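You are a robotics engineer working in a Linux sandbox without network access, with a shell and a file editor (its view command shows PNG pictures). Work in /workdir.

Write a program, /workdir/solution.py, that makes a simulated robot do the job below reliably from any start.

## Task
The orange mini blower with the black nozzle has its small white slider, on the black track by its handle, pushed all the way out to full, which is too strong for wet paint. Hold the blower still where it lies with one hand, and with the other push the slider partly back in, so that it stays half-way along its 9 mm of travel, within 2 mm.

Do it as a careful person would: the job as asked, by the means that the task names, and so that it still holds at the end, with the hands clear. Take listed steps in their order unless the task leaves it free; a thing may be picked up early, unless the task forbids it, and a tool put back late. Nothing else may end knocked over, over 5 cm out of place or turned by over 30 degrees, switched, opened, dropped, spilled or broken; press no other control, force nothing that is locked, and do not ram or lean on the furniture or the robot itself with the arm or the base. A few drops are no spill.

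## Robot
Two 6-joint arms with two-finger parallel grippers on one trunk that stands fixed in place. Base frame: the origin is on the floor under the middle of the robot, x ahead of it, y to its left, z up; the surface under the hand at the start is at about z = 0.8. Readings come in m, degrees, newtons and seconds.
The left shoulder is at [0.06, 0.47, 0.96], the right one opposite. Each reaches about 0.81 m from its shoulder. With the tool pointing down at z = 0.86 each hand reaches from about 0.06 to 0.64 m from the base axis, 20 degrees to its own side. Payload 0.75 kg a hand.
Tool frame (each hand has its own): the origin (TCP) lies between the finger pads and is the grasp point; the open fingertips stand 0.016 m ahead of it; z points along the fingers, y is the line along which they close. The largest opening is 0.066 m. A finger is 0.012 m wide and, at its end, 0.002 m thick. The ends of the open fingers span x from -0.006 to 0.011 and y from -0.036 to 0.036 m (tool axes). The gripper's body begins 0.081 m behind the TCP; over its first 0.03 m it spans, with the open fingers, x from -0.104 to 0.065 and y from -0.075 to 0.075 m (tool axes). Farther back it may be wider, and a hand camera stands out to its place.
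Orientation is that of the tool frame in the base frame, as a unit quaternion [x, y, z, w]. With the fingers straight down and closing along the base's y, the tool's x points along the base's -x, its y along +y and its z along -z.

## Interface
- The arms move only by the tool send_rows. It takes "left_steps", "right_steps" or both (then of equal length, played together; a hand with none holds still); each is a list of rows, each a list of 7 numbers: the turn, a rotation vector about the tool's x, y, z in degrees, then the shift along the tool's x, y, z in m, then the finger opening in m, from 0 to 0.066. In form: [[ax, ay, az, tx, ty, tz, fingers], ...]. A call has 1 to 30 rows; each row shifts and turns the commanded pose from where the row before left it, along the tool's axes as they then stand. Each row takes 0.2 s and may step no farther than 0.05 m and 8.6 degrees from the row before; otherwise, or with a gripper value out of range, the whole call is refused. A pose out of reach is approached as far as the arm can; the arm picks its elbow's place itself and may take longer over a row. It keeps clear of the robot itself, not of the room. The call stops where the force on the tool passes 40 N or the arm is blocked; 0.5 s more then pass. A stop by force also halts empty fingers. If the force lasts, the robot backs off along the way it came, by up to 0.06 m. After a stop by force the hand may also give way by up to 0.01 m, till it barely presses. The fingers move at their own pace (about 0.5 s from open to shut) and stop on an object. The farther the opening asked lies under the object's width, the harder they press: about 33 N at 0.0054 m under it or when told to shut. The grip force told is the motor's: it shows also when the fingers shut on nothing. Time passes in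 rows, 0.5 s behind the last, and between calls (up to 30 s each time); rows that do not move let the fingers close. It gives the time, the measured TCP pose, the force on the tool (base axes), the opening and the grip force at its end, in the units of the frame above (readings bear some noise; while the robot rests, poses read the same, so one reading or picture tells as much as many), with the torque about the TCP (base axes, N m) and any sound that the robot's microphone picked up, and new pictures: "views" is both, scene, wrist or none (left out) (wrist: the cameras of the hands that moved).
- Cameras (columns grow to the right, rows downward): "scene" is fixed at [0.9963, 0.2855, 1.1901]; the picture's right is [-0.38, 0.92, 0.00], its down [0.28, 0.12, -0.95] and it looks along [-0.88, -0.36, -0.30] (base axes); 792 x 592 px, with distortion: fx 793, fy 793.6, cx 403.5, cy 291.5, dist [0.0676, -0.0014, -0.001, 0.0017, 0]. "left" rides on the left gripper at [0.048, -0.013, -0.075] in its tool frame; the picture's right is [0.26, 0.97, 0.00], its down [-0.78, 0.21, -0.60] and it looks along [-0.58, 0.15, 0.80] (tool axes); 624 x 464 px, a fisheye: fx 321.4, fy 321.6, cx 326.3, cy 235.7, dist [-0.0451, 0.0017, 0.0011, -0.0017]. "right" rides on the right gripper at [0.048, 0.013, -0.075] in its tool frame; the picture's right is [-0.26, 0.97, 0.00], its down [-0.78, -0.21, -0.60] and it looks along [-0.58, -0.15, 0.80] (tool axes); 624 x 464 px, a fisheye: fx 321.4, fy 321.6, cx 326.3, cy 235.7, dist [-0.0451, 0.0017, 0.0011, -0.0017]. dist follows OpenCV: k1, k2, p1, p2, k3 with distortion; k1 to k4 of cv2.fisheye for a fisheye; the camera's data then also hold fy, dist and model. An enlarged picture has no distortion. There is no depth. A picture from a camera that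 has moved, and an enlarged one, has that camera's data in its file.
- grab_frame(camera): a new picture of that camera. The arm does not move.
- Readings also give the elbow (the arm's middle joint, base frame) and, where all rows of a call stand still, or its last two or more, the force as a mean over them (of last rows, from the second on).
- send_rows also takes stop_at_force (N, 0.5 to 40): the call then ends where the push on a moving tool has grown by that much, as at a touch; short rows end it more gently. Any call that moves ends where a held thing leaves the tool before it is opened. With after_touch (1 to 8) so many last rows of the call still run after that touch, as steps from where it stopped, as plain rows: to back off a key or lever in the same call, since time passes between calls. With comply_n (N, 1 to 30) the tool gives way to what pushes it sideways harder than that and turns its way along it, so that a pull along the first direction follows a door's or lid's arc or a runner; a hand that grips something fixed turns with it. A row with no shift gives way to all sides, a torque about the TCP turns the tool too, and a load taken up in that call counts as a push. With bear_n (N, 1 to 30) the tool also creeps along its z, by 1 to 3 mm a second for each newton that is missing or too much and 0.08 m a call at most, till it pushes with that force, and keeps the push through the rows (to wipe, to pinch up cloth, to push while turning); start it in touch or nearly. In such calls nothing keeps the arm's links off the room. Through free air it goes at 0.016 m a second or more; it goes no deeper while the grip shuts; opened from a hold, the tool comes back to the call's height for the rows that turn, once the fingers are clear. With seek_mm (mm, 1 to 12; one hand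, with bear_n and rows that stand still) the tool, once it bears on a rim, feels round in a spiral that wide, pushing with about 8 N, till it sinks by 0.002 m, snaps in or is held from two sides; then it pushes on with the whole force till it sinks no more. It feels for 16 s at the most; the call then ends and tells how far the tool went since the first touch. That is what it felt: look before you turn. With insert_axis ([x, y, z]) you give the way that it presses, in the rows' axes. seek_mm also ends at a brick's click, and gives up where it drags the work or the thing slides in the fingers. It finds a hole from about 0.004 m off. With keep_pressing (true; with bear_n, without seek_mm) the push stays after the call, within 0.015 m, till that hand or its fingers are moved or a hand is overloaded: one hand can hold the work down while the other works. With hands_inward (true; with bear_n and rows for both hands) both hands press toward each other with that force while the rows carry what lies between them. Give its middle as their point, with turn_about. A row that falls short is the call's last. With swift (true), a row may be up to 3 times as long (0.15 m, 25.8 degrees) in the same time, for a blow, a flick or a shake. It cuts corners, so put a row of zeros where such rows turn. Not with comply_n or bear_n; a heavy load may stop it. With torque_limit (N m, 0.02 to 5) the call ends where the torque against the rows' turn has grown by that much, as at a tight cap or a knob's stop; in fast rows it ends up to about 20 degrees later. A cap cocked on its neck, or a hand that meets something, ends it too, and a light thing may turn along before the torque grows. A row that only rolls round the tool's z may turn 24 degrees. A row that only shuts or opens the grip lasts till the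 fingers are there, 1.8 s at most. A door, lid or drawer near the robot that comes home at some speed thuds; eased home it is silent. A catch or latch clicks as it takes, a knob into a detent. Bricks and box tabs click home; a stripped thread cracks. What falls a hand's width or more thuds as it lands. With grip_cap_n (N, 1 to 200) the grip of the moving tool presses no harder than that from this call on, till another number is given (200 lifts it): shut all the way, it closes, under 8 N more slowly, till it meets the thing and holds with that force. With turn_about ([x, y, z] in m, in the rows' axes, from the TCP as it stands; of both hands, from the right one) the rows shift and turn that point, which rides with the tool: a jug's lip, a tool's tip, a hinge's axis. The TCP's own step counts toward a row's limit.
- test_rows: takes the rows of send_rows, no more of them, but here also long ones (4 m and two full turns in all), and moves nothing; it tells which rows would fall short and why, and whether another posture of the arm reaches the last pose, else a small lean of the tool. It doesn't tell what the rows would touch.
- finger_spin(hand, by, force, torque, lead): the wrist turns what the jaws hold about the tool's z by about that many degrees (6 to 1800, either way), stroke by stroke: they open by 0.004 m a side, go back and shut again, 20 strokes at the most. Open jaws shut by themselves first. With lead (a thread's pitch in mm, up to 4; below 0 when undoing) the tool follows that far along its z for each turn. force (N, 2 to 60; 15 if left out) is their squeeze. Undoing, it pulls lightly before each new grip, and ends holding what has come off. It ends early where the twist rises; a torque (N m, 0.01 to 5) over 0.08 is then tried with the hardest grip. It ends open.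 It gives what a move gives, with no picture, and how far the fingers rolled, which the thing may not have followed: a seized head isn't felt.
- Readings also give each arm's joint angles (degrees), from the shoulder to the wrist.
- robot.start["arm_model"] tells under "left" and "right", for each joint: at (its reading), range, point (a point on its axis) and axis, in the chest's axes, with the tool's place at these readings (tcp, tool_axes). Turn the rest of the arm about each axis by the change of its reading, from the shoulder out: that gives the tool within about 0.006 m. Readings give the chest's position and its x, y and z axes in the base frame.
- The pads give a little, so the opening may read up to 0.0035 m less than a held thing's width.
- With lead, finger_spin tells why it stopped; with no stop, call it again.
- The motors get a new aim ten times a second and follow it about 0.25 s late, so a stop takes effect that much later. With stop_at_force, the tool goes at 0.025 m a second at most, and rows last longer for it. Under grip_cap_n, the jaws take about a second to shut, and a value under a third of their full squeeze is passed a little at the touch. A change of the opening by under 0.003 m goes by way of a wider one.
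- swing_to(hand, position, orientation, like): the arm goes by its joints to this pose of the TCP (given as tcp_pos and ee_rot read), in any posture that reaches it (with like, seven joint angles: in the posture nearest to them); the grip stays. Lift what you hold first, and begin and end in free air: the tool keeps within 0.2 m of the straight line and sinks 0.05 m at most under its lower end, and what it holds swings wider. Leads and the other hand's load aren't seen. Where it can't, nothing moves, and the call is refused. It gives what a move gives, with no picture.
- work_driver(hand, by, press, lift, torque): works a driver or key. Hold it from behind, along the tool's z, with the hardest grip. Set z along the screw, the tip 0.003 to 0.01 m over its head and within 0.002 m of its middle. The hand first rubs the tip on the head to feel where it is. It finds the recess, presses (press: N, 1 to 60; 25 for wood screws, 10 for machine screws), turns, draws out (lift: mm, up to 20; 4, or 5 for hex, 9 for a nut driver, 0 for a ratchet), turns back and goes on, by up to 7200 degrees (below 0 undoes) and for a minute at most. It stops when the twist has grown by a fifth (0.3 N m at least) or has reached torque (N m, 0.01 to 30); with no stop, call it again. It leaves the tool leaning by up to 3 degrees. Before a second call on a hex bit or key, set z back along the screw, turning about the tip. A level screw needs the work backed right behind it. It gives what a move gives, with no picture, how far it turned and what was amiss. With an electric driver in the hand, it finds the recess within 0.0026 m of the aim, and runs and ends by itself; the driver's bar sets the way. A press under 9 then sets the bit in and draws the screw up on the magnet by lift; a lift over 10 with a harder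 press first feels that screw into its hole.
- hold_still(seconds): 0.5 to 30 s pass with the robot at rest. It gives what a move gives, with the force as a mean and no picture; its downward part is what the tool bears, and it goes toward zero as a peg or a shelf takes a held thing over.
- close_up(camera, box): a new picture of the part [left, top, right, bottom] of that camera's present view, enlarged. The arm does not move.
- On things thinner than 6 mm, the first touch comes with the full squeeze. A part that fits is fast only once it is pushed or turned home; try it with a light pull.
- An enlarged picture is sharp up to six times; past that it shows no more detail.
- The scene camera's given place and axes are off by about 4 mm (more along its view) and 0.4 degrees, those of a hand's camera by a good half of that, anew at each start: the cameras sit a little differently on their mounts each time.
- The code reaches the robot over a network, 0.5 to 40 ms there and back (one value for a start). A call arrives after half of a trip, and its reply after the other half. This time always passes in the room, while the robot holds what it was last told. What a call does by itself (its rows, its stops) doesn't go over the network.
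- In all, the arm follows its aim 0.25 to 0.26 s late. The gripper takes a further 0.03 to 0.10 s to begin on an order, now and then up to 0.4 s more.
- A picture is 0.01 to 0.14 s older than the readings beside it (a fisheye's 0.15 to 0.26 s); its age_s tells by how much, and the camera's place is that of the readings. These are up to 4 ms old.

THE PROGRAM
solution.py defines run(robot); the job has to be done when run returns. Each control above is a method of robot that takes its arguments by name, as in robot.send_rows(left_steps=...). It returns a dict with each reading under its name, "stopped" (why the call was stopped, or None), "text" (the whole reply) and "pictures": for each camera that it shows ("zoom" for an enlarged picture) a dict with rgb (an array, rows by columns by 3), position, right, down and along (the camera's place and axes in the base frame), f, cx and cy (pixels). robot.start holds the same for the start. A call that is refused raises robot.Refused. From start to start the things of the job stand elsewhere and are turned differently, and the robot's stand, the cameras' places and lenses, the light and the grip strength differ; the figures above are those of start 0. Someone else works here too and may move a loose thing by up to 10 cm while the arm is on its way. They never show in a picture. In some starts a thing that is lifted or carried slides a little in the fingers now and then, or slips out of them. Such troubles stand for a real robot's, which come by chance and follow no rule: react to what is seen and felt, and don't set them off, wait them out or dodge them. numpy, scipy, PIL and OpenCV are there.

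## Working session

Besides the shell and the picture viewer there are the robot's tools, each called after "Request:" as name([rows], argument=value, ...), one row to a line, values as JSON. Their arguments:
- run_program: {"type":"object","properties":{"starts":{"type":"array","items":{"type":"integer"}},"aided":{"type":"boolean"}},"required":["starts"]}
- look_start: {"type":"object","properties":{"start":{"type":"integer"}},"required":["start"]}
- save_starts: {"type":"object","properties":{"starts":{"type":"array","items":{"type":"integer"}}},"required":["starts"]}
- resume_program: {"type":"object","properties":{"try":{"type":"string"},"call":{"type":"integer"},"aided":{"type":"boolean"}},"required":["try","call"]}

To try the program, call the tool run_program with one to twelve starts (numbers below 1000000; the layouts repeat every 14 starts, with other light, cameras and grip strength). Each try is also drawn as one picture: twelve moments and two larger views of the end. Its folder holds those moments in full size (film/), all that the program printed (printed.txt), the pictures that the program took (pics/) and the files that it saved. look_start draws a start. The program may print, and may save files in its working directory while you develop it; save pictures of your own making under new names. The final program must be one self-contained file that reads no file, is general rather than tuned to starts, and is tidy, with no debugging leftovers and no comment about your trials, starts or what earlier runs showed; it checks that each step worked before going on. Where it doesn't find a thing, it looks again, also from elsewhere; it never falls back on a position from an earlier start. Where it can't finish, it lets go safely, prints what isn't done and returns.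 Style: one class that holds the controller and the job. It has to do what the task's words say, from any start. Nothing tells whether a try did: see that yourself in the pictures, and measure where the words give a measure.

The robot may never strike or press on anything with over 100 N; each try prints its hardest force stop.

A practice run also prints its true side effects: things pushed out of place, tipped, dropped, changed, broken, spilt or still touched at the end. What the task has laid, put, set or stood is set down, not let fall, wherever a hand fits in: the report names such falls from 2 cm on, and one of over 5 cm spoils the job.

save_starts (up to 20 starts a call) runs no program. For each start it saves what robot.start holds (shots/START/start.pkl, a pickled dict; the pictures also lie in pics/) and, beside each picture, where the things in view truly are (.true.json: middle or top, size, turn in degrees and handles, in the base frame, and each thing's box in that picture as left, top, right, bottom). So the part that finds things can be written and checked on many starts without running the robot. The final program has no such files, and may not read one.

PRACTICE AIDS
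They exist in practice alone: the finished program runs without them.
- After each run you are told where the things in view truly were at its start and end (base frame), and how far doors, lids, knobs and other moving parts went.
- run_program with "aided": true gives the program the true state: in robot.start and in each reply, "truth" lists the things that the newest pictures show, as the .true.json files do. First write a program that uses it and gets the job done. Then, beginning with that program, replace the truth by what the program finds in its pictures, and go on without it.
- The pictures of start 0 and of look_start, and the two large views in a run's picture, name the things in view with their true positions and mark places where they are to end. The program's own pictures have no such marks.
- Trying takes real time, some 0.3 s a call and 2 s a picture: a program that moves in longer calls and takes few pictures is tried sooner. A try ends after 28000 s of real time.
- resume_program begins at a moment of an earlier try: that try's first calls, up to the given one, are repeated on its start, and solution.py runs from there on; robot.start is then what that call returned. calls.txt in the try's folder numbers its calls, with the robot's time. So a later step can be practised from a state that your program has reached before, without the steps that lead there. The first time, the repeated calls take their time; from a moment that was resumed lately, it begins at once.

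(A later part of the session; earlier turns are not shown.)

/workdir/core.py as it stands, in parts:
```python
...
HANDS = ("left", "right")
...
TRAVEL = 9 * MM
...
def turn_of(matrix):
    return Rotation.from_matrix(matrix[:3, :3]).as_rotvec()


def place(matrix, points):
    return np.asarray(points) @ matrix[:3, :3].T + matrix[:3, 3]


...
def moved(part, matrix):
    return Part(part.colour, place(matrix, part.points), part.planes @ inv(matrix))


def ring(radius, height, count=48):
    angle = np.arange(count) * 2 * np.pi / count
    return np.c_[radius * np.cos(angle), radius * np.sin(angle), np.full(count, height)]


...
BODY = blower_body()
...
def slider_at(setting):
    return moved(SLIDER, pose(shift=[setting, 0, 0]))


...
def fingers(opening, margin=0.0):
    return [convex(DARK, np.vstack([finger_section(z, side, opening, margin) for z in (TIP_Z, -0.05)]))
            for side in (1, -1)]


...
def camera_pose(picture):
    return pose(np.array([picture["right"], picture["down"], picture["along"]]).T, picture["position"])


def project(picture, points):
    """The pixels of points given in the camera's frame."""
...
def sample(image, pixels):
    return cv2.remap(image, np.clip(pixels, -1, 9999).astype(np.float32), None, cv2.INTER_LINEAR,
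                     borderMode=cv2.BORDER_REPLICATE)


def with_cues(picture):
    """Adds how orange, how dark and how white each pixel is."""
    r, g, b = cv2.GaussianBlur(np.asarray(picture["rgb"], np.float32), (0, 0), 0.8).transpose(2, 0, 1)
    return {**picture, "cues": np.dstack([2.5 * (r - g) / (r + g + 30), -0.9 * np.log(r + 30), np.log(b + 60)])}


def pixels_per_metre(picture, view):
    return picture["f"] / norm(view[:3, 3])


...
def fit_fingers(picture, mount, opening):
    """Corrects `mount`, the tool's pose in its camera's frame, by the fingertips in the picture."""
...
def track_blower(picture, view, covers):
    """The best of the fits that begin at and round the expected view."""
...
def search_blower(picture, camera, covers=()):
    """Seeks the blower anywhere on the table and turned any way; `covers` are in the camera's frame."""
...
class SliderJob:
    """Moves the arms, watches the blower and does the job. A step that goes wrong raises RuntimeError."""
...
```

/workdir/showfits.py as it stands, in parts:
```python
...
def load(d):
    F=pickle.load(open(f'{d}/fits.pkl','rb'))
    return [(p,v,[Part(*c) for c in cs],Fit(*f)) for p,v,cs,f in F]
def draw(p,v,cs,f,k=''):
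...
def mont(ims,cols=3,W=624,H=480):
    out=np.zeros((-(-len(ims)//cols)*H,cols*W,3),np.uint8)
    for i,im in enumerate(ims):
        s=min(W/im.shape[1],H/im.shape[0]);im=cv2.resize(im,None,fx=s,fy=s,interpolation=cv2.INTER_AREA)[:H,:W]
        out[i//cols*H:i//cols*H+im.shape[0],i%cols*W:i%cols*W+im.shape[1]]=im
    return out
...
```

Request:
run_program(starts=[14,15,16,17,18,19,7,8,9,11,12,13], aided=true)

```text
start 14: the program ran to its end; ended at 72 s after 24 calls; force stops 0; side effects: none; picture: runs/009_start14/film.png
truly, at the start (base frame, m): mini blower middle [0.472, 0.013, 0.824], turned 79.0 degrees; blower switch middle [0.456, 0.075, 0.843], slid to 0.009 (shut 0.0, open 0.009); blower cord middle [0.513, 0.242, 0.808]; wet coaster middle [0.595, 0.255, 0.863], turned 110.0 degrees; yoghurt pot middle [0.595, 0.255, 0.83], turned 30.0 degrees; wet coaster middle [0.585, 0.385, 0.863], turned 70.0 degrees; yoghurt pot middle [0.585, 0.385, 0.83], turned 30.0 degrees; yoghurt pot middle [0.557, -0.278, 0.83], turned 170.0 degrees; oval painting middle [0.622, -0.268, 0.863], turned -105.0 degrees; yoghurt pot middle [0.656, -0.166, 0.83], turned -70.0 degrees; mouth tube middle [0.621, 0.071, 0.811], turned -86.0 degrees; blower plug middle [0.532, 0.59, 0.845], turned -90.0 degrees
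truly, at the end (base frame, m): mini blower middle [0.472, 0.013, 0.824], turned 79.0 degrees; blower switch middle [0.456, 0.075, 0.843], slid to 0.009 (shut 0.0, open 0.009); yoghurt pot middle [0.557, -0.278, 0.83], turned 170.0 degrees; yoghurt pot middle [0.656, -0.166, 0.83], turned -70.0 degrees; mouth tube middle [0.621, 0.071, 0.811], turned -86.0 degrees; oval painting middle [0.622, -0.268, 0.863], turned -105.0 degrees; blower cord middle [0.513, 0.242, 0.808]; wet coaster middle [0.595, 0.255, 0.863], turned 110.0 degrees; yoghurt pot middle [0.595, 0.255, 0.83], turned 30.0 degrees; wet coaster middle [0.585, 0.385, 0.863], turned 70.0 degrees; yoghurt pot middle [0.585, 0.385, 0.83], turned 30.0 degrees; blow pipe middle [0.81, 0.068, 0.81], turned -86.0 degrees
truly, parts that move: blower switch slides from 0 (shut) to 9 (open) mm: 9 at the start, 9 to 9 on the way, 9 at the end

start 15: the program ran to its end; ended at 70 s after 24 calls; force stops 0; side effects: none; picture: runs/009_start15/film.png
truly, at the start (base frame, m): mini blower middle [0.434, -0.034, 0.824], turned 109.0 degrees; blower switch middle [0.389, 0.012, 0.843], slid to 0.009 (shut 0.0, open 0.009); blower cord middle [0.496, 0.197, 0.806]; wet coaster middle [0.595, 0.205, 0.863], turned 110.0 degrees; yoghurt pot middle [0.595, 0.205, 0.83], turned 30.0 degrees; wet coaster middle [0.585, 0.335, 0.863], turned 70.0 degrees; yoghurt pot middle [0.557, -0.327, 0.83], turned 170.0 degrees; yoghurt pot middle [0.585, 0.335, 0.83], turned 30.0 degrees; mouth tube middle [0.621, 0.022, 0.811], turned -86.0 degrees; oval painting middle [0.622, -0.318, 0.863], turned -105.0 degrees; yoghurt pot middle [0.656, -0.216, 0.83], turned -70.0 degrees
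truly, at the end (base frame, m): mini blower middle [0.434, -0.033, 0.824], turned 109.0 degrees; blower switch middle [0.389, 0.012, 0.843], slid to 0.009 (shut 0.0, open 0.009); mouth tube middle [0.621, 0.022, 0.811], turned -86.0 degrees; yoghurt pot middle [0.656, -0.216, 0.83], turned -70.0 degrees; yoghurt pot middle [0.557, -0.327, 0.83], turned 170.0 degrees; oval painting middle [0.622, -0.318, 0.863], turned -105.0 degrees; blower cord middle [0.496, 0.197, 0.806]; wet coaster middle [0.595, 0.205, 0.863], turned 110.0 degrees; yoghurt pot middle [0.595, 0.205, 0.83], turned 30.0 degrees; wet coaster middle [0.585, 0.335, 0.863], turned 70.0 degrees; yoghurt pot middle [0.585, 0.335, 0.83], turned 30.0 degrees; blow pipe middle [0.81, 0.018, 0.81], turned -86.0 degrees
truly, parts that move: blower switch slides from 0 (shut) to 9 (open) mm: 9 at the start, 9 to 9 on the way, 9 at the end

start 16: the program ran to its end; ended at 70 s after 24 calls; force stops 0; side effects: none; picture: runs/009_start16/film.png
truly, at the start (base frame, m): mini blower middle [0.424, -0.047, 0.824], turned 177.0 degrees; blower switch middle [0.365, -0.072, 0.844], slid to 0.009 (shut 0.0, open 0.009); blower cord middle [0.452, 0.224, 0.807]; yoghurt pot middle [0.557, -0.327, 0.83], turned 170.0 degrees; wet coaster middle [0.595, 0.205, 0.863], turned 110.0 degrees; yoghurt pot middle [0.595, 0.205, 0.83], turned 30.0 degrees; oval painting middle [0.622, -0.318, 0.863], turned -105.0 degrees; mouth tube middle [0.621, 0.022, 0.811], turned -86.0 degrees; yoghurt pot middle [0.656, -0.216, 0.83], turned -70.0 degrees; wet coaster middle [0.585, 0.335, 0.863], turned 70.0 degrees; yoghurt pot middle [0.585, 0.335, 0.83], turned 30.0 degrees
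truly, at the end (base frame, m): mini blower middle [0.424, -0.047, 0.824], turned 177.0 degrees; blower switch middle [0.365, -0.072, 0.844], slid to 0.009 (shut 0.0, open 0.009); mouth tube middle [0.621, 0.022, 0.811], turned -86.0 degrees; yoghurt pot middle [0.656, -0.216, 0.83], turned -70.0 degrees; yoghurt pot middle [0.557, -0.327, 0.83], turned 170.0 degrees; oval painting middle [0.622, -0.318, 0.863], turned -105.0 degrees; blower cord middle [0.452, 0.224, 0.807]; wet coaster middle [0.595, 0.205, 0.863], turned 110.0 degrees; blow pipe middle [0.81, 0.018, 0.81], turned -86.0 degrees; yoghurt pot middle [0.595, 0.205, 0.83], turned 30.0 degrees; wet coaster middle [0.585, 0.335, 0.863], turned 70.0 degrees; yoghurt pot middle [0.585, 0.335, 0.83], turned 30.0 degrees; yoghurt pot middle [0.891, -0.303, 0.83], turned 116.0 degrees
truly, parts that move: blower switch slides from 0 (shut) to 9 (open) mm: 9 at the start, 9 to 9 on the way, 9 at the end

start 17: the program ran to its end; ended at 73 s after 24 calls; force stops 0; side effects: none; picture: runs/009_start17/film.png
truly, at the start (base frame, m): mini blower middle [0.45, -0.168, 0.824], turned 10.0 degrees; blower switch middle [0.503, -0.132, 0.843], slid to 0.009 (shut 0.0, open 0.009); yoghurt pot middle [0.557, -0.377, 0.83], turned 170.0 degrees; blower cord middle [0.506, 0.114, 0.809]; oval painting middle [0.622, -0.368, 0.863], turned -105.0 degrees; wet coaster middle [0.595, 0.155, 0.863], turned 110.0 degrees; yoghurt pot middle [0.595, 0.155, 0.83], turned 30.0 degrees; yoghurt pot middle [0.656, -0.266, 0.83], turned -70.0 degrees; mouth tube middle [0.621, -0.028, 0.811], turned -86.0 degrees; wet coaster middle [0.585, 0.285, 0.863], turned 70.0 degrees; yoghurt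 pot middle [0.585, 0.285, 0.83], turned 30.0 degrees; cup of white paint middle [0.628, -0.636, 0.824], turned -50.0 degrees
truly, at the end (base frame, m): mini blower middle [0.45, -0.168, 0.824], turned 10.0 degrees; blower switch middle [0.503, -0.132, 0.843], slid to 0.009 (shut 0.0, open 0.009); blower cord middle [0.506, 0.114, 0.809]; mouth tube middle [0.621, -0.028, 0.811], turned -86.0 degrees; yoghurt pot middle [0.557, -0.377, 0.83], turned 170.0 degrees; yoghurt pot middle [0.656, -0.266, 0.83], turned -70.0 degrees; oval painting middle [0.622, -0.368, 0.863], turned -105.0 degrees; wet coaster middle [0.595, 0.155, 0.863], turned 110.0 degrees; yoghurt pot middle [0.595, 0.155, 0.83], turned 30.0 degrees; blow pipe middle [0.81, -0.032, 0.81], turned -86.0 degrees
truly, parts that move: blower switch slides from 0 (shut) to 9 (open) mm: 9 at the start, 9 to 9 on the way, 9 at the end

start 18: the program ran to its end; ended at 72 s after 24 calls; force stops 0; side effects: none; picture: runs/009_start18/film.png
truly, at the start (base frame, m): mini blower middle [0.406, -0.127, 0.824], turned -21.0 degrees; blower switch middle [0.47, -0.122, 0.843], slid to 0.009 (shut 0.0, open 0.009); blower cord middle [0.498, 0.068, 0.807]; yoghurt pot middle [0.557, -0.427, 0.83], turned 170.0 degrees; oval painting middle [0.622, -0.418, 0.863], turned -105.0 degrees; wet coaster middle [0.595, 0.105, 0.863], turned 110.0 degrees; yoghurt pot middle [0.595, 0.105, 0.83], turned 30.0 degrees; yoghurt pot middle [0.656, -0.316, 0.83], turned -70.0 degrees; wet coaster middle [0.585, 0.235, 0.863], turned 70.0 degrees; yoghurt pot middle [0.585, 0.235, 0.83], turned 30.0 degrees; mouth tube middle [0.621, -0.078, 0.811], turned -86.0 degrees; spare paint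 cup middle [0.557, -0.689, 0.824], turned -90.0 degrees
truly, at the end (base frame, m): mini blower middle [0.406, -0.127, 0.824], turned -21.0 degrees; blower switch middle [0.47, -0.122, 0.843], slid to 0.009 (shut 0.0, open 0.009); blower cord middle [0.498, 0.068, 0.807]; mouth tube middle [0.621, -0.078, 0.811], turned -86.0 degrees; wet coaster middle [0.595, 0.105, 0.863], turned 110.0 degrees; yoghurt pot middle [0.595, 0.105, 0.83], turned 30.0 degrees; yoghurt pot middle [0.557, -0.427, 0.83], turned 170.0 degrees; oval painting middle [0.622, -0.418, 0.863], turned -105.0 degrees; yoghurt pot middle [0.656, -0.316, 0.83], turned -70.0 degrees; wet coaster middle [0.585, 0.235, 0.863], turned 70.0 degrees; yoghurt pot middle [0.585, 0.235, 0.83], turned 30.0 degrees; blow pipe middle [0.81, -0.082, 0.81], turned -86.0 degrees
truly, parts that move: blower switch slides from 0 (shut) to 9 (open) mm: 9 at the start, 9 to 9 on the way, 9 at the end

start 19: the program ran to its end; ended at 73 s after 24 calls; force stops 0; side effects: none; picture: runs/009_start19/film.png
truly, at the start (base frame, m): mini blower middle [0.44, -0.101, 0.824], turned -126.0 degrees; blower switch middle [0.429, -0.164, 0.843], slid to 0.009 (shut 0.0, open 0.009); blower cord middle [0.509, 0.111, 0.807]; yoghurt pot middle [0.607, -0.377, 0.83], turned 170.0 degrees; wet coaster middle [0.645, 0.155, 0.863], turned 110.0 degrees; yoghurt pot middle [0.645, 0.155, 0.83], turned 30.0 degrees; oval painting middle [0.672, -0.368, 0.863], turned -105.0 degrees; mouth tube middle [0.671, -0.028, 0.811], turned -86.0 degrees; wet coaster middle [0.635, 0.285, 0.863], turned 70.0 degrees; yoghurt pot middle [0.635, 0.285, 0.83], turned 30.0 degrees; yoghurt pot middle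 [0.706, -0.266, 0.83], turned -70.0 degrees
truly, at the end (base frame, m): mini blower middle [0.44, -0.101, 0.824], turned -126.0 degrees; blower switch middle [0.429, -0.164, 0.843], slid to 0.009 (shut 0.0, open 0.009); blower cord middle [0.509, 0.111, 0.807]; mouth tube middle [0.671, -0.028, 0.811], turned -86.0 degrees; wet coaster middle [0.645, 0.155, 0.863], turned 110.0 degrees; yoghurt pot middle [0.645, 0.155, 0.83], turned 30.0 degrees; yoghurt pot middle [0.706, -0.266, 0.83], turned -70.0 degrees; yoghurt pot middle [0.607, -0.377, 0.83], turned 170.0 degrees; wet coaster middle [0.635, 0.285, 0.863], turned 70.0 degrees; yoghurt pot middle [0.635, 0.285, 0.83], turned 30.0 degrees; blow pipe middle [0.86, -0.032, 0.81], turned -86.0 degrees; oval painting middle [0.672, -0.368, 0.863], turned -105.0 degrees
truly, parts that move: blower switch slides from 0 (shut) to 9 (open) mm: 9 at the start, 9 to 9 on the way, 9 at the end

start 7: the program ran to its end; ended at 70 s after 24 calls; force stops 0; side effects: none; picture: runs/009_start7/film.png
truly, at the start (base frame, m): mini blower middle [0.441, -0.1, 0.824], turned 154.0 degrees; blower switch middle [0.377, -0.1, 0.843], slid to 0.009 (shut 0.0, open 0.009); yoghurt pot middle [0.557, -0.327, 0.83], turned 170.0 degrees; oval painting middle [0.622, -0.318, 0.863], turned -105.0 degrees; blower cord middle [0.473, 0.207, 0.807]; yoghurt pot middle [0.656, -0.216, 0.83], turned -70.0 degrees; wet coaster middle [0.595, 0.205, 0.863], turned 110.0 degrees; spare paint cup middle [0.557, -0.589, 0.824], turned -90.0 degrees; yoghurt pot middle [0.595, 0.205, 0.83], turned 30.0 degrees; cup of white paint middle [0.628, -0.586, 0.824], turned -50.0 degrees; mouth tube middle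 [0.621, 0.022, 0.811], turned -86.0 degrees; wet coaster middle [0.585, 0.335, 0.863], turned 70.0 degrees
truly, at the end (base frame, m): mini blower middle [0.441, -0.1, 0.824], turned 154.0 degrees; blower switch middle [0.377, -0.099, 0.843], slid to 0.009 (shut 0.0, open 0.009); yoghurt pot middle [0.656, -0.216, 0.83], turned -70.0 degrees; yoghurt pot middle [0.557, -0.327, 0.83], turned 170.0 degrees; oval painting middle [0.622, -0.318, 0.863], turned -105.0 degrees; mouth tube middle [0.621, 0.022, 0.811], turned -86.0 degrees; blower cord middle [0.473, 0.207, 0.807]; wet coaster middle [0.595, 0.205, 0.863], turned 110.0 degrees; blow pipe middle [0.81, 0.018, 0.81], turned -86.0 degrees; yoghurt pot middle [0.595, 0.205, 0.83], turned 30.0 degrees; wet coaster middle [0.585, 0.335, 0.863], turned 70.0 degrees; yoghurt pot middle [0.585, 0.335, 0.83], turned 30.0 degrees; yoghurt pot middle [0.822, -0.417, 0.83], turned 53.0 degrees; yoghurt pot middle [0.891, -0.303, 0.83], turned 116.0 degrees; spare paint cup middle [0.557, -0.589, 0.824], turned -90.0 degrees; cup of white paint middle [0.628, -0.586, 0.824], turned -50.0 degrees
truly, parts that move: blower switch slides from 0 (shut) to 9 (open) mm: 9 at the start, 9 to 9 on the way, 9 at the end

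start 8: the program ran to its end; ended at 72 s after 24 calls; force stops 0; side effects: none; picture: runs/009_start8/film.png
truly, at the start (base frame, m): mini blower middle [0.415, -0.103, 0.824], turned -37.0 degrees; blower switch middle [0.478, -0.116, 0.843], slid to 0.009 (shut 0.0, open 0.009); blower cord middle [0.528, 0.106, 0.807]; wet coaster middle [0.645, 0.155, 0.863], turned 110.0 degrees; yoghurt pot middle [0.645, 0.155, 0.83], turned 30.0 degrees; wet coaster middle [0.635, 0.285, 0.863], turned 70.0 degrees; mouth tube middle [0.671, -0.029, 0.811], turned -86.0 degrees; yoghurt pot middle [0.635, 0.285, 0.83], turned 30.0 degrees; yoghurt pot middle [0.607, -0.378, 0.83], turned 170.0 degrees; oval painting middle [0.672, -0.368, 0.863], turned -105.0 degrees
truly, at the end (base frame, m): mini blower middle [0.415, -0.103, 0.824], turned -37.0 degrees; blower switch middle [0.478, -0.116, 0.843], slid to 0.009 (shut 0.0, open 0.009); blower cord middle [0.528, 0.106, 0.807]; yoghurt pot middle [0.607, -0.378, 0.83], turned 170.0 degrees; mouth tube middle [0.671, -0.029, 0.811], turned -86.0 degrees; wet coaster middle [0.645, 0.155, 0.863], turned 110.0 degrees; yoghurt pot middle [0.645, 0.155, 0.83], turned 30.0 degrees; oval painting middle [0.672, -0.368, 0.863], turned -105.0 degrees; yoghurt pot middle [0.706, -0.266, 0.83], turned -70.0 degrees; wet coaster middle [0.635, 0.285, 0.863], turned 70.0 degrees; yoghurt pot middle [0.635, 0.285, 0.83], turned 30.0 degrees
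truly, parts that move: blower switch slides from 0 (shut) to 9 (open) mm: 9 at the start, 9 to 9 on the way, 9 at the end

start 9: the program ran to its end; ended at 70 s after 24 calls; force stops 0; side effects: none; picture: runs/009_start9/film.png
truly, at the start (base frame, m): mini blower middle [0.437, -0.171, 0.824], turned 123.0 degrees; blower switch middle [0.383, -0.137, 0.843], slid to 0.009 (shut 0.0, open 0.009); yoghurt pot middle [0.557, -0.378, 0.83], turned 170.0 degrees; oval painting middle [0.622, -0.368, 0.863], turned -105.0 degrees; blower cord middle [0.492, 0.125, 0.806]; wet coaster middle [0.595, 0.155, 0.863], turned 110.0 degrees; yoghurt pot middle [0.656, -0.266, 0.83], turned -70.0 degrees; yoghurt pot middle [0.595, 0.155, 0.83], turned 30.0 degrees; mouth tube middle [0.621, -0.029, 0.811], turned -86.0 degrees; wet coaster middle [0.585, 0.285, 0.863], turned 70.0 degrees
truly, at the end (base frame, m): mini blower middle [0.437, -0.171, 0.824], turned 123.0 degrees; blower switch middle [0.383, -0.137, 0.843], slid to 0.009 (shut 0.0, open 0.009); yoghurt pot middle [0.557, -0.378, 0.83], turned 170.0 degrees; yoghurt pot middle [0.656, -0.266, 0.83], turned -70.0 degrees; oval painting middle [0.622, -0.368, 0.863], turned -105.0 degrees; mouth tube middle [0.621, -0.029, 0.811], turned -86.0 degrees; blower cord middle [0.492, 0.125, 0.806]; wet coaster middle [0.595, 0.155, 0.863], turned 110.0 degrees; yoghurt pot middle [0.595, 0.155, 0.83], turned 30.0 degrees; wet coaster middle [0.585, 0.285, 0.863], turned 70.0 degrees; yoghurt pot middle [0.585, 0.285, 0.83], turned 30.0 degrees; blow pipe middle [0.81, -0.032, 0.81], turned -86.0 degrees; spare paint cup middle [0.556, -0.639, 0.824], turned -90.0 degrees;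 yoghurt pot middle [0.822, -0.467, 0.83], turned 53.0 degrees
truly, parts that move: blower switch slides from 0 (shut) to 9 (open) mm: 9 at the start, 9 to 9 on the way, 9 at the end

start 11: the program ran to its end; ended at 72 s after 24 calls; force stops 0; side effects: none; picture: runs/009_start11/film.png
truly, at the start (base frame, m): mini blower middle [0.332, 0.024, 0.824], turned 54.0 degrees; blower switch middle [0.345, 0.087, 0.843], slid to 0.009 (shut 0.0, open 0.009); blower cord middle [0.47, 0.191, 0.806]; wet coaster middle [0.595, 0.205, 0.863], turned 110.0 degrees; wet coaster middle [0.585, 0.335, 0.863], turned 70.0 degrees; yoghurt pot middle [0.595, 0.205, 0.83], turned 30.0 degrees; yoghurt pot middle [0.585, 0.335, 0.83], turned 30.0 degrees; yoghurt pot middle [0.557, -0.328, 0.83], turned 170.0 degrees; mouth tube middle [0.621, 0.021, 0.811], turned -86.0 degrees
truly, at the end (base frame, m): mini blower middle [0.332, 0.024, 0.824], turned 54.0 degrees; blower switch middle [0.345, 0.087, 0.843], slid to 0.009 (shut 0.0, open 0.009); blower cord middle [0.47, 0.191, 0.806]; wet coaster middle [0.595, 0.205, 0.863], turned 110.0 degrees; yoghurt pot middle [0.595, 0.205, 0.83], turned 30.0 degrees; wet coaster middle [0.585, 0.335, 0.863], turned 70.0 degrees; yoghurt pot middle [0.585, 0.335, 0.83], turned 30.0 degrees; mouth tube middle [0.621, 0.021, 0.811], turned -86.0 degrees; yoghurt pot middle [0.557, -0.328, 0.83], turned 170.0 degrees
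truly, parts that move: blower switch slides from 0 (shut) to 9 (open) mm: 9 at the start, 9 to 9 on the way, 9 at the end

start 12: the program ran to its end; ended at 70 s after 24 calls; force stops 0; side effects: none; picture: runs/009_start12/film.png
truly, at the start (base frame, m): mini blower middle [0.386, -0.126, 0.824], turned 9.0 degrees; blower switch middle [0.44, -0.09, 0.843], slid to 0.009 (shut 0.0, open 0.009); blower cord middle [0.494, 0.107, 0.806]; wet coaster middle [0.595, 0.155, 0.863], turned 110.0 degrees; yoghurt pot middle [0.595, 0.155, 0.83], turned 30.0 degrees; wet coaster middle [0.585, 0.285, 0.863], turned 70.0 degrees; mouth tube middle [0.621, -0.029, 0.811], turned -86.0 degrees; yoghurt pot middle [0.585, 0.285, 0.83], turned 30.0 degrees; yoghurt pot middle [0.557, -0.378, 0.83], turned 170.0 degrees; oval painting middle [0.622, -0.368, 0.863], turned -105.0 degrees; yoghurt pot middle [0.656, -0.266, 0.83], turned -70.0 degrees
truly, at the end (base frame, m): mini blower middle [0.386, -0.126, 0.824], turned 9.0 degrees; blower switch middle [0.44, -0.09, 0.843], slid to 0.009 (shut 0.0, open 0.009); blower cord middle [0.494, 0.107, 0.806]; yoghurt pot middle [0.557, -0.378, 0.83], turned 170.0 degrees; mouth tube middle [0.621, -0.029, 0.811], turned -86.0 degrees; oval painting middle [0.622, -0.368, 0.863], turned -105.0 degrees; yoghurt pot middle [0.656, -0.266, 0.83], turned -70.0 degrees; wet coaster middle [0.595, 0.155, 0.863], turned 110.0 degrees; yoghurt pot middle [0.595, 0.155, 0.83], turned 30.0 degrees
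truly, parts that move: blower switch slides from 0 (shut) to 9 (open) mm: 9 at the start, 9 to 9 on the way, 9 at the end

start 13: the program ran to its end; ended at 70 s after 24 calls; force stops 0; side effects: none; picture: runs/009_start13/film.png
truly, at the start (base frame, m): mini blower middle [0.377, -0.136, 0.824], turned -156.0 degrees; blower switch middle [0.335, -0.184, 0.843], slid to 0.009 (shut 0.0, open 0.009); blower cord middle [0.45, 0.066, 0.807]; yoghurt pot middle [0.557, -0.428, 0.83], turned 170.0 degrees; wet coaster middle [0.595, 0.105, 0.863], turned 110.0 degrees; yoghurt pot middle [0.595, 0.105, 0.83], turned 30.0 degrees; oval painting middle [0.622, -0.418, 0.863], turned -105.0 degrees; mouth tube middle [0.621, -0.079, 0.811], turned -86.0 degrees; wet coaster middle [0.585, 0.235, 0.863], turned 70.0 degrees; yoghurt pot middle [0.585, 0.235, 0.83], turned 30.0 degrees; yoghurt pot middle [0.656, -0.316, 0.83], turned -70.0 degrees
truly, at the end (base frame, m): mini blower middle [0.376, -0.136, 0.824], turned -156.0 degrees; blower switch middle [0.335, -0.185, 0.843], slid to 0.009 (shut 0.0, open 0.009); mouth tube middle [0.621, -0.079, 0.811], turned -86.0 degrees; blower cord middle [0.45, 0.066, 0.807]; wet coaster middle [0.595, 0.105, 0.863], turned 110.0 degrees; yoghurt pot middle [0.595, 0.105, 0.83], turned 30.0 degrees; yoghurt pot middle [0.656, -0.316, 0.83], turned -70.0 degrees; yoghurt pot middle [0.557, -0.428, 0.83], turned 170.0 degrees; wet coaster middle [0.585, 0.235, 0.863], turned 70.0 degrees; blow pipe middle [0.81, -0.082, 0.81], turned -86.0 degrees; oval painting middle [0.622, -0.418, 0.863], turned -105.0 degrees; yoghurt pot middle [0.585, 0.235, 0.83], turned 30.0 degrees
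truly, parts that move: blower switch slides from 0 (shut) to 9 (open) mm: 9 at the start, 9 to 9 on the way, 9 at the end
```

```bash
cd /workdir && for s in 14 15 16 17 18 19 7 8 9 11 12 13; do head -3 runs/009_start$s/log.txt | tr '\n' ' ' | sed 's/np.float64//g'; echo; done; for s in 14 17 7 11 13 19; do tail -4 runs/009_start$s/log.txt | tr -s ' '; echo; done
```

```text
cal 0.99 cal 1.00 [(8.86), (8.96), (9.19)] 
cal 0.94 cal 0.99 [(9.24), (9.14), (9.05)] 
cal 0.99 cal 1.00 [(9.14), (8.96), (8.99)] 
cal 1.00 cal 0.99 [(8.95), None, (9.05)] 
cal 0.95 cal 0.94 [(8.79), (8.97), (8.88)] 
cal 1.00 cal 0.96 [(8.93), (9.35), (8.96)] 
cal 1.00 cal 1.00 [(9.16), (8.99), (8.96)] 
cal 1.00 cal 1.00 [(9.01), (8.99), (9.04)] 
cal 0.97 cal 1.00 [(9.05), (8.86), (8.95)] 
cal 1.00 cal 0.91 [(8.89), (8.99), (9.36)] 
cal 0.89 cal 0.99 [(8.43), (9.01), (8.86)] 
cal 0.95 cal 0.96 [(8.94), (9.12), (8.99)] 
al [ 0.1 -0.6 0.5] err [-0.27 0.74 -0.21 0.21 0.22 -0.1 ] creep [ 0.11 -0.18 0.24 -0. -0.21 0.1 ] [-1.2 0.2 -3. ]
al [ 0. 0.5 -0.15] err [-0.1 -0.5 0.59 0.26 -0.3 -0.23] creep [-0.02 0.02 -0.29 -0. 0.08 -0.04] [1. 0.7 1.9]
al [ 0. 1.1 -0.6] err [-0.12 -1.05 0.24 -0.01 0.27 0.02] creep [-0.02 0.26 -0.01 0.33 -0.15 -0.24] [0.3 1. 3. ]
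al [0. 0.8 0.3] err [-0.15 -0.5 0.06 0.6 -0.3 -0.64] creep [-0.02 0.01 -0.01 -0.32 0.22 0.18] [ 0. -1.1 -0.3]

al [-0.1 -0.6 -0.8] err [ 0.13 0.65 0.09 0.23 0.8 -0.07] creep [-0.14 -0.28 -0.48 0.21 -0.09 -0.29] [-0.1 -2.3 0.5]
al [ 0. 0.5 -0.15] err [-0.1 -0.74 -1.06 0.53 0.65 -0.31] creep [ 0.04 0.07 0.21 -0.17 0.05 0.17] [-0.3 0.9 -0.8]
al [ 0. 1.1 -0.6] err [-0.04 -1.2 -0.32 0.16 0.46 0.01] creep [ 0. 0.27 0.21 -0. -0.32 -0.11] [ 0.2 -0.1 2.3]
al [0. 0.8 0.3] err [-0.03 -0.72 -0.83 0.09 0.43 -0.02] creep [-0.02 0.17 0.44 0.06 -0.18 -0.03] [-0.6 1.1 -0.9]

al [0.1 1.6 0.5] err [-0.18 -2.21 -0.65 -0.13 0.6 0.15] creep [ 0.06 0.28 0.04 0.09 -0. -0.04] [-0.4 0.8 2.6]
al [ 0. 0.5 -0.15] err [ 0.03 -0.78 -0.15 -0.25 0.3 0.19] creep [ 0.07 -0.04 -0.49 -0.05 0.18 0.05] [0.6 0.9 2.1]
al [ 0. 1.1 -0.6] err [ 0.08 -1.32 -1.09 -0.24 0.85 0.17] creep [-0.03 0.12 -0.06 0.02 0.02 0. ] [ 0.3 -0.1 1.5]
al [0. 0.8 0.3] err [ 0. -0.91 -0.83 -0.16 0.64 0.16] creep [-0.04 -0.04 -0.16 -0. 0.12 -0.01] [ 0.3 -0.3 0.4]

al [-0.1 -0.6 0.5] err [ 0.26 0.51 -0.52 -0.07 0.35 -0.11] creep [-0.09 -0.07 0.41 -0.11 -0.24 -0.01] [ 0.5 -1.6 -2.6]
al [ 0. 0.5 -0.15] err [ 0.1 -0.64 0.56 -0.32 -0.17 0.09] creep [ 0.02 0.14 -0.13 -0.02 -0.03 0.14] [0.1 0.9 1.9]
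al [ 0. 1.1 -0.6] err [ 0.07 -1.16 0.5 -0.07 0.04 -0.04] creep [ 0.05 0.23 -0.33 -0.14 0.03 0.2 ] [0.5 1.8 3.9]
al [0. 0.8 0.3] err [ 0.06 -0.59 0.08 -0.3 -0.12 0.11] creep [-0.01 0.07 0.01 0.01 0.05 -0.03] [ 0. -0.2 0.5]

al [0.1 1.6 0.5] err [-0.07 -2.67 -0.87 -0.38 0.38 0.34] creep [ 0.08 0.28 0.13 0.06 -0.01 -0.02] [-0.8 0.6 2. ]
al [ 0. 0.5 -0.15] err [ 0.13 -1.2 -0.25 -0.37 0.27 0.24] creep [-0.04 0.1 -0.11 -0. -0.05 -0.01] [0.8 0.1 1.4]
al [ 0. 1.1 -0.6] err [ 0.05 -1.69 -0.48 -0.26 0.5 0.27] creep [ 0.06 0.05 -0.52 -0.14 0.25 0.02] [0.8 0.7 3. ]
al [0. 0.8 0.3] err [ 0.1 -1.36 -1.28 -0.46 0.52 0.31] creep [ 0.01 0.1 0.44 -0.01 -0.08 -0.02] [-1.1 -0.7 -1.2]

al [ 0.1 -0.6 -0.8] err [-0.04 0.5 0. -0.47 0.48 0.28] creep [ 0.07 -0.24 -0.43 -0.05 0.04 0.06] [ 1.3 -0.7 0.2]
al [ 0. 0.5 -0.15] err [ 0.13 -0.8 -1.02 -0.51 0.62 0.33] creep [ 0.02 0.05 0.13 -0.12 0.14 0.08] [-0.6 0.7 -0.7]
al [ 0. 1.1 -0.6] err [ 0.1 -1.29 -0.22 -0.23 0.61 -0.01] creep [-0.03 0.22 -0.28 -0.07 0.03 0. ] [ 0.3 -1.2 4.3]
al [0. 0.8 0.3] err [ 0.06 -0.74 -0.29 -0.3 0.06 0.02] creep [-0.02 0.08 -0.09 -0.02 0.27 0.04] [-0.3 0.3 1. ]
```

```bash
cd /workdir && cat > tcarve.py <<'E'
import sys,pickle
from showfits import *
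def open_table(picture, view):
    light = np.log(cv2.medianBlur(np.asarray(picture["rgb"], np.uint8), 5) + np.float32(6))
    tint = light @ np.float32([[1, 0, 0], [-1, -1, 0.17], [0, 1, 0]])
    around = project(picture, place(view, np.vstack([ring(radius, 0) for radius in (0.09, 0.11, 0.13)])))
    table = np.median(sample(tint, around[None])[0], axis=0)
    bare = np.uint8(norm(tint - table, axis=2) < 0.19)
    for part in BODY:
        cv2.fillConvexPoly(bare, cv2.convexHull(np.int32(project(picture, place(view, part.points)))), 1)
    brush = cv2.getStructuringElement(cv2.MORPH_ELLIPSE, (2 * int(0.009 * pixels_per_metre(picture, view)) + 1,) * 2)
    return cv2.morphologyEx(cv2.morphologyEx(bare, cv2.MORPH_OPEN, np.ones((5, 5))), cv2.MORPH_CLOSE, brush)
if __name__=='__main__':
    ims=[]
    for s in sys.argv[1:]:
        S=pickle.load(open(f'runs/009_start{s}/survey.pkl','rb'))
        for k,(p,v,_) in S.items():
            m=open_table(p,v);im=np.asarray(p['rgb'])[...,::-1].copy()
            im[m==0]=(im[m==0]*.6+np.array([100,0,0])).astype(np.uint8)
            ims.append(im)
    cv2.imwrite('v/a.png',mont(ims,3,520,390))
E
python3 tcarve.py 7 17 11; python3 - <<'E'
import pickle,sys
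sys.path.insert(0,'/workdir')
from core import *
for s in (14,15,16,17,18,19,7,8,9,11,12,13):
    S=pickle.load(open(f'/workdir/runs/009_start{s}/survey.pkl','rb'))
    W={k:camera_pose(p)@v for k,(p,v,_) in S.items()}
    print(s,*[(np.round((W[h]-W['scene'])[:3,3]*1000).tolist(),np.round(np.degrees(turn_of(W[h]@inv(W['scene'])))).tolist()) for h in HANDS])
E
```

```text
14 ([-12.0, 1.0, 1.0], [1.0, 1.0, -2.0]) ([-2.0, 4.0, 3.0], [-2.0, -2.0, 1.0])
15 ([-0.0, -1.0, -5.0], [0.0, 1.0, 0.0]) ([-0.0, 10.0, 5.0], [3.0, 3.0, -4.0])
16 ([9.0, -4.0, 6.0], [1.0, -4.0, -2.0]) ([10.0, -1.0, 1.0], [-1.0, -0.0, -1.0])Traceback (most recent call last):
  File "/workdir/tcarve.py", line 17, in <module>
    for k,(p,v,_) in S.items():
          ^^^^^^^
TypeError: cannot unpack non-iterable NoneType object
Traceback (most recent call last):
  File "<stdin>", line 6, in <module>
TypeError: cannot unpack non-iterable NoneType object
```

View /workdir/v/a.png

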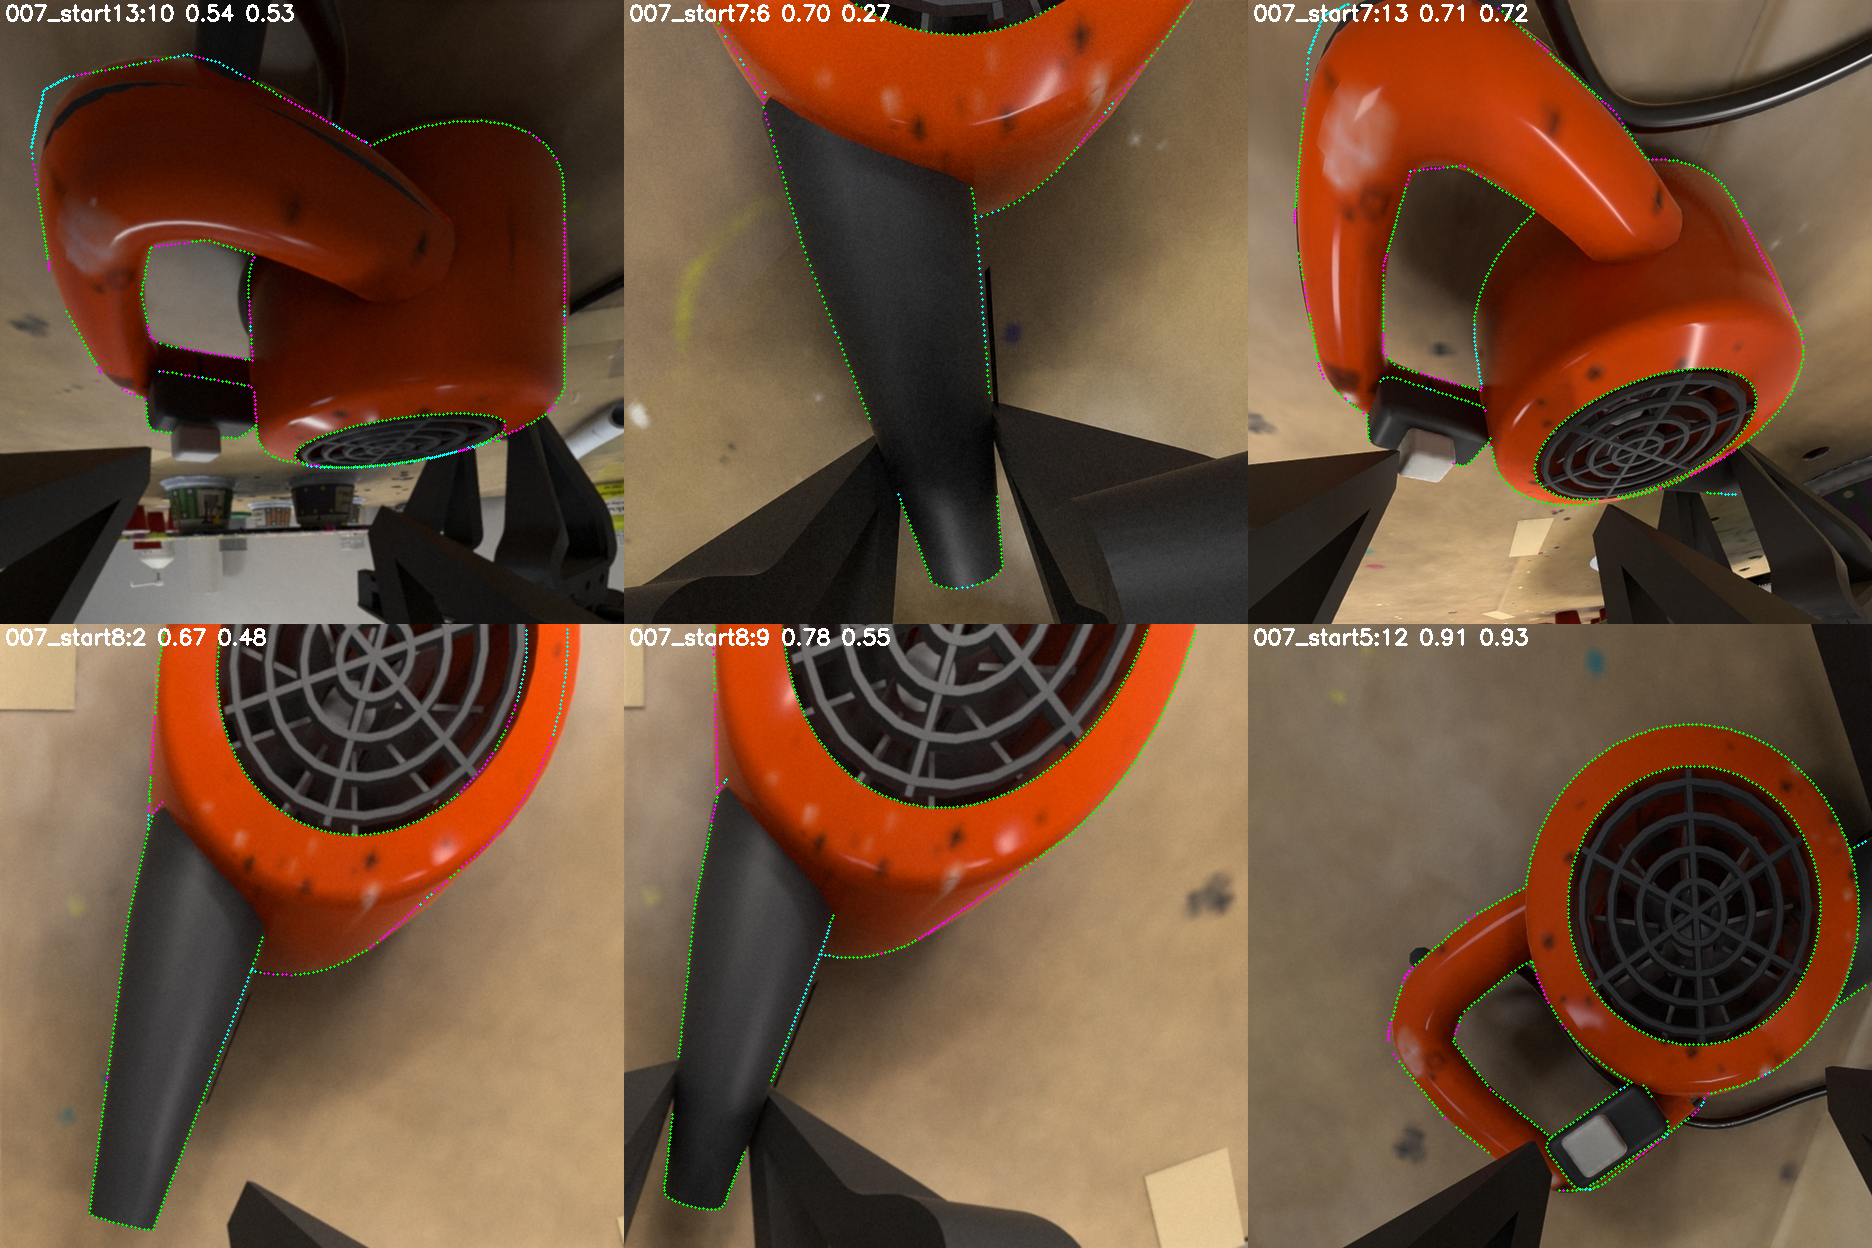

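```bash
cd /workdir && ls runs/009_start17/pics | tr '\n' ' '; python3 tcarve.py 7 9 11; python3 - <<'E'
import pickle,sys,glob,json
sys.path.insert(0,'/workdir')
from core import *
for s in (17,18,19,7,8,9,11,12,13):
    S=pickle.load(open(f'/workdir/runs/009_start{s}/survey.pkl','rb'))
    W={k:camera_pose(x[0])@x[1] for k,x in S.items() if x}
    print(s,*[(np.round((W[h]-W['scene'])[:3,3]*1000).tolist(),np.round(np.degrees(turn_of(W[h]@inv(W['scene'])))).tolist()) for h in HANDS if h in W])
f=sorted(glob.glob('/workdir/runs/009_start17/pics/*left.json'))[-1]
p=json.load(open(f));p['rgb']=cv2.imread(f[:-4]+'png')[...,::-1]
r=search_blower(with_cues(p),camera_pose(p));print(r.share,r.length,r.pose is not None and (camera_pose(p)@r.pose).round(3))
a=cv2.imread('/workdir/v/a.png');a[780:,:520]=cv2.resize(p['rgb'][...,::-1],(520,390));cv2.imwrite('/workdir/v/a.png',a)
E
```

```text
000_left.json 000_left.png 000_right.json 000_right.png 000_scene.json 000_scene.png 004_scene.json 004_scene.png 005_zoom.json 005_zoom.png 007_zoom.json 007_zoom.png 010_left.json 010_left.png 011_zoom.json 011_zoom.png 013_zoom.json 013_zoom.png 016_right.json 016_right.png 017_zoom.json 017_zoom.png 17 ([-7.0, -6.0, -1.0], [-0.0, 2.0, -1.0])
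18 ([1.0, 2.0, 3.0], [-2.0, 4.0, 4.0]) ([-11.0, -10.0, -11.0], [-1.0, 3.0, -1.0])
19 ([-1.0, -15.0, 11.0], [-3.0, 2.0, 3.0]) ([-1.0, -13.0, -3.0], [-2.0, -0.0, 2.0])
7 ([-4.0, 4.0, -8.0], [2.0, -3.0, -2.0]) ([-3.0, -1.0, -7.0], [-1.0, 1.0, -0.0])
8 ([8.0, 6.0, -24.0], [3.0, -1.0, -1.0]) ([8.0, 1.0, 4.0], [2.0, 1.0, -4.0])
9 ([-3.0, 5.0, -10.0], [3.0, -5.0, -4.0]) ([0.0, 0.0, 3.0], [1.0, -0.0, -2.0])
11 ([5.0, -13.0, 2.0], [-1.0, -0.0, 2.0]) ([-8.0, -6.0, 0.0], [-1.0, -1.0, 3.0])
12 ([2.0, -3.0, -7.0], [-0.0, 2.0, 1.0]) ([6.0, -11.0, -5.0], [-2.0, -2.0, 2.0])
13 ([-1.0, -10.0, 13.0], [-2.0, 3.0, 2.0]) ([2.0, -8.0, 2.0], [-1.0, -1.0, 2.0])
0.8840262582056893 0.606 [[ 0.968 -0.252  0.021  0.46 ]
 [ 0.252  0.968  0.01  -0.172]
 [-0.022 -0.004  1.     0.809]
 [ 0.     0.     0.     1.   ]]
```

View /workdir/v/a.png

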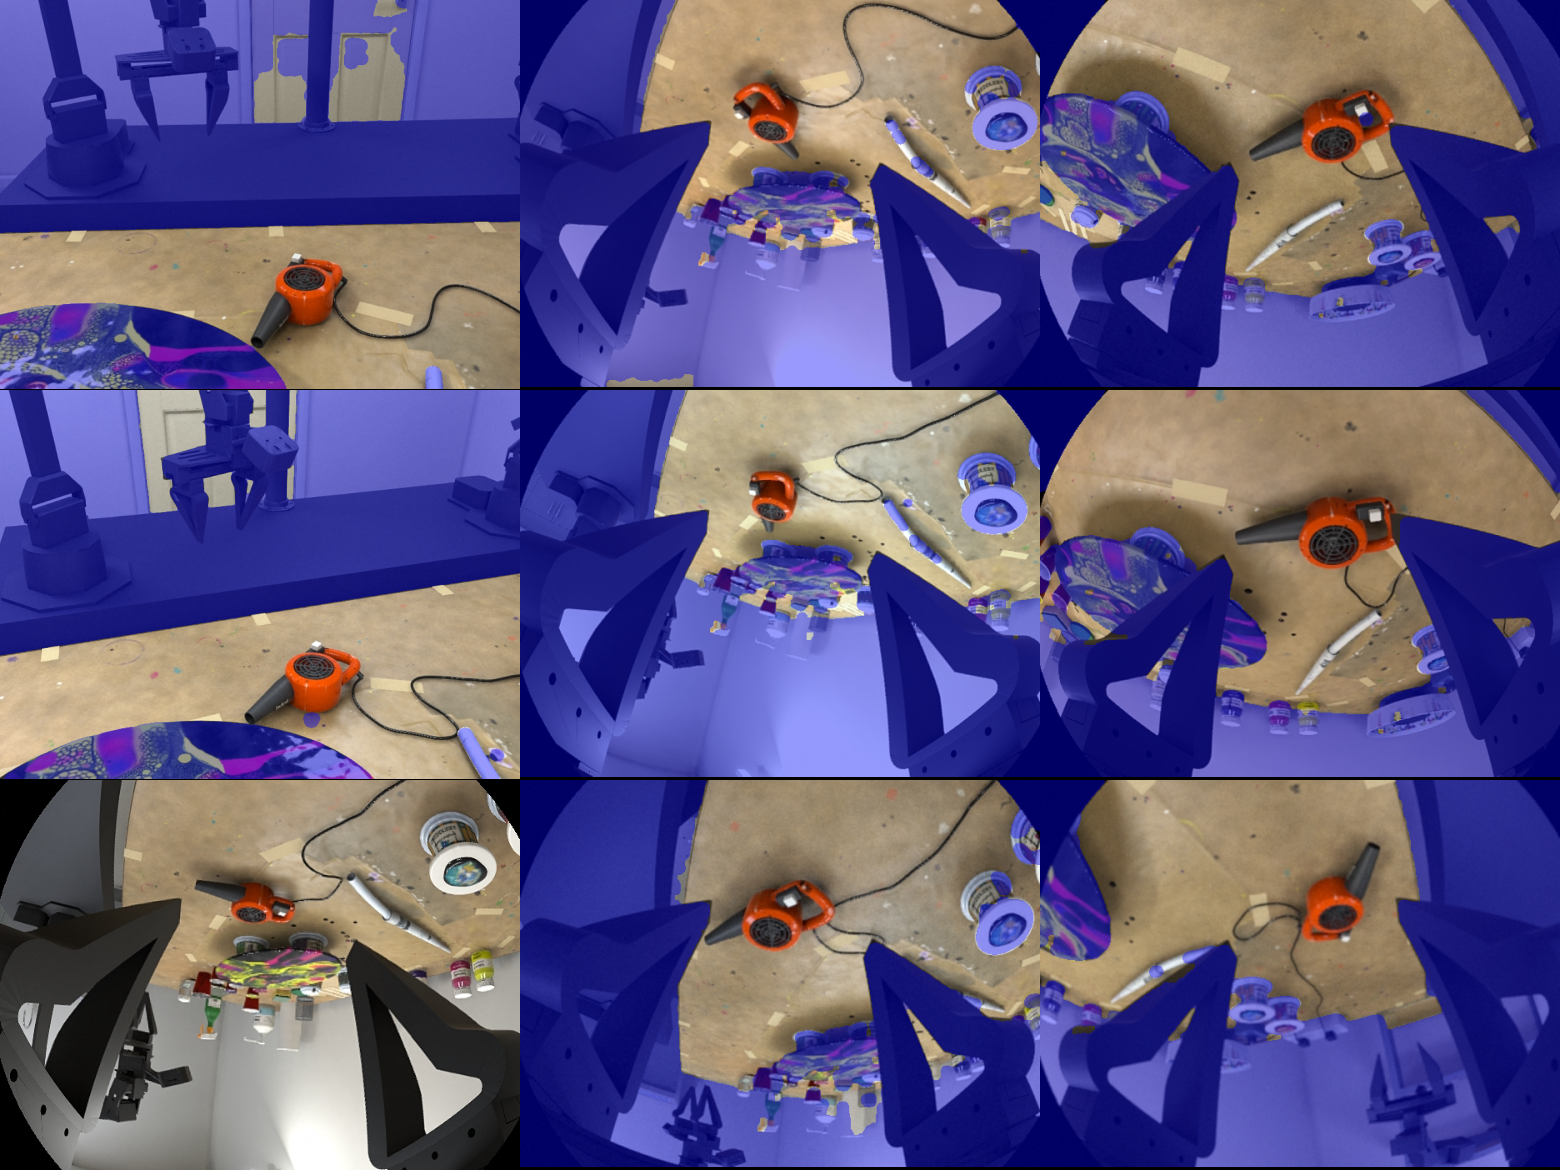

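```bash
cd /workdir && cat > t4.py <<'E'
import pickle,json
from showfits import *
def ld(f):
    p=json.load(open(f+'.json'));p['rgb']=cv2.imread(f+'.png')[...,::-1];return with_cues(p)
class R: pass
r=R(); r.start=pickle.load(open('shots/17/start.pkl','rb'));j=SliderJob(r)
d='runs/009_start17/pics/'
m=fit_fingers(ld(d+'007_zoom'),j.mounts['left'].pose,.066).pose
p=ld(d+'010_left');z=ld(d+'011_zoom')
cov=[moved(f,m) for f in fingers(.066,.002)]
ro=search_blower(p,camera_pose(p),cov);print(ro[1:],(camera_pose(p)@ro.pose).round(3))
cs=[slider_at(TRAVEL),*[moved(c,inv(ro.pose)) for c in cov]]
f=track_blower(z,ro.pose,cs);print(f[1:])
cv2.imwrite('v/a.png',draw(z,ro.pose,cs,f))
E
python3 t4.py
```

```text
(np.float64(0.9144736842105263), np.float64(0.417)) [[ 0.961 -0.275  0.008  0.461]
 [ 0.275  0.961  0.002 -0.173]
 [-0.008  0.001  1.     0.808]
 [ 0.     0.     0.     1.   ]]
(0.0, 0.0)
```

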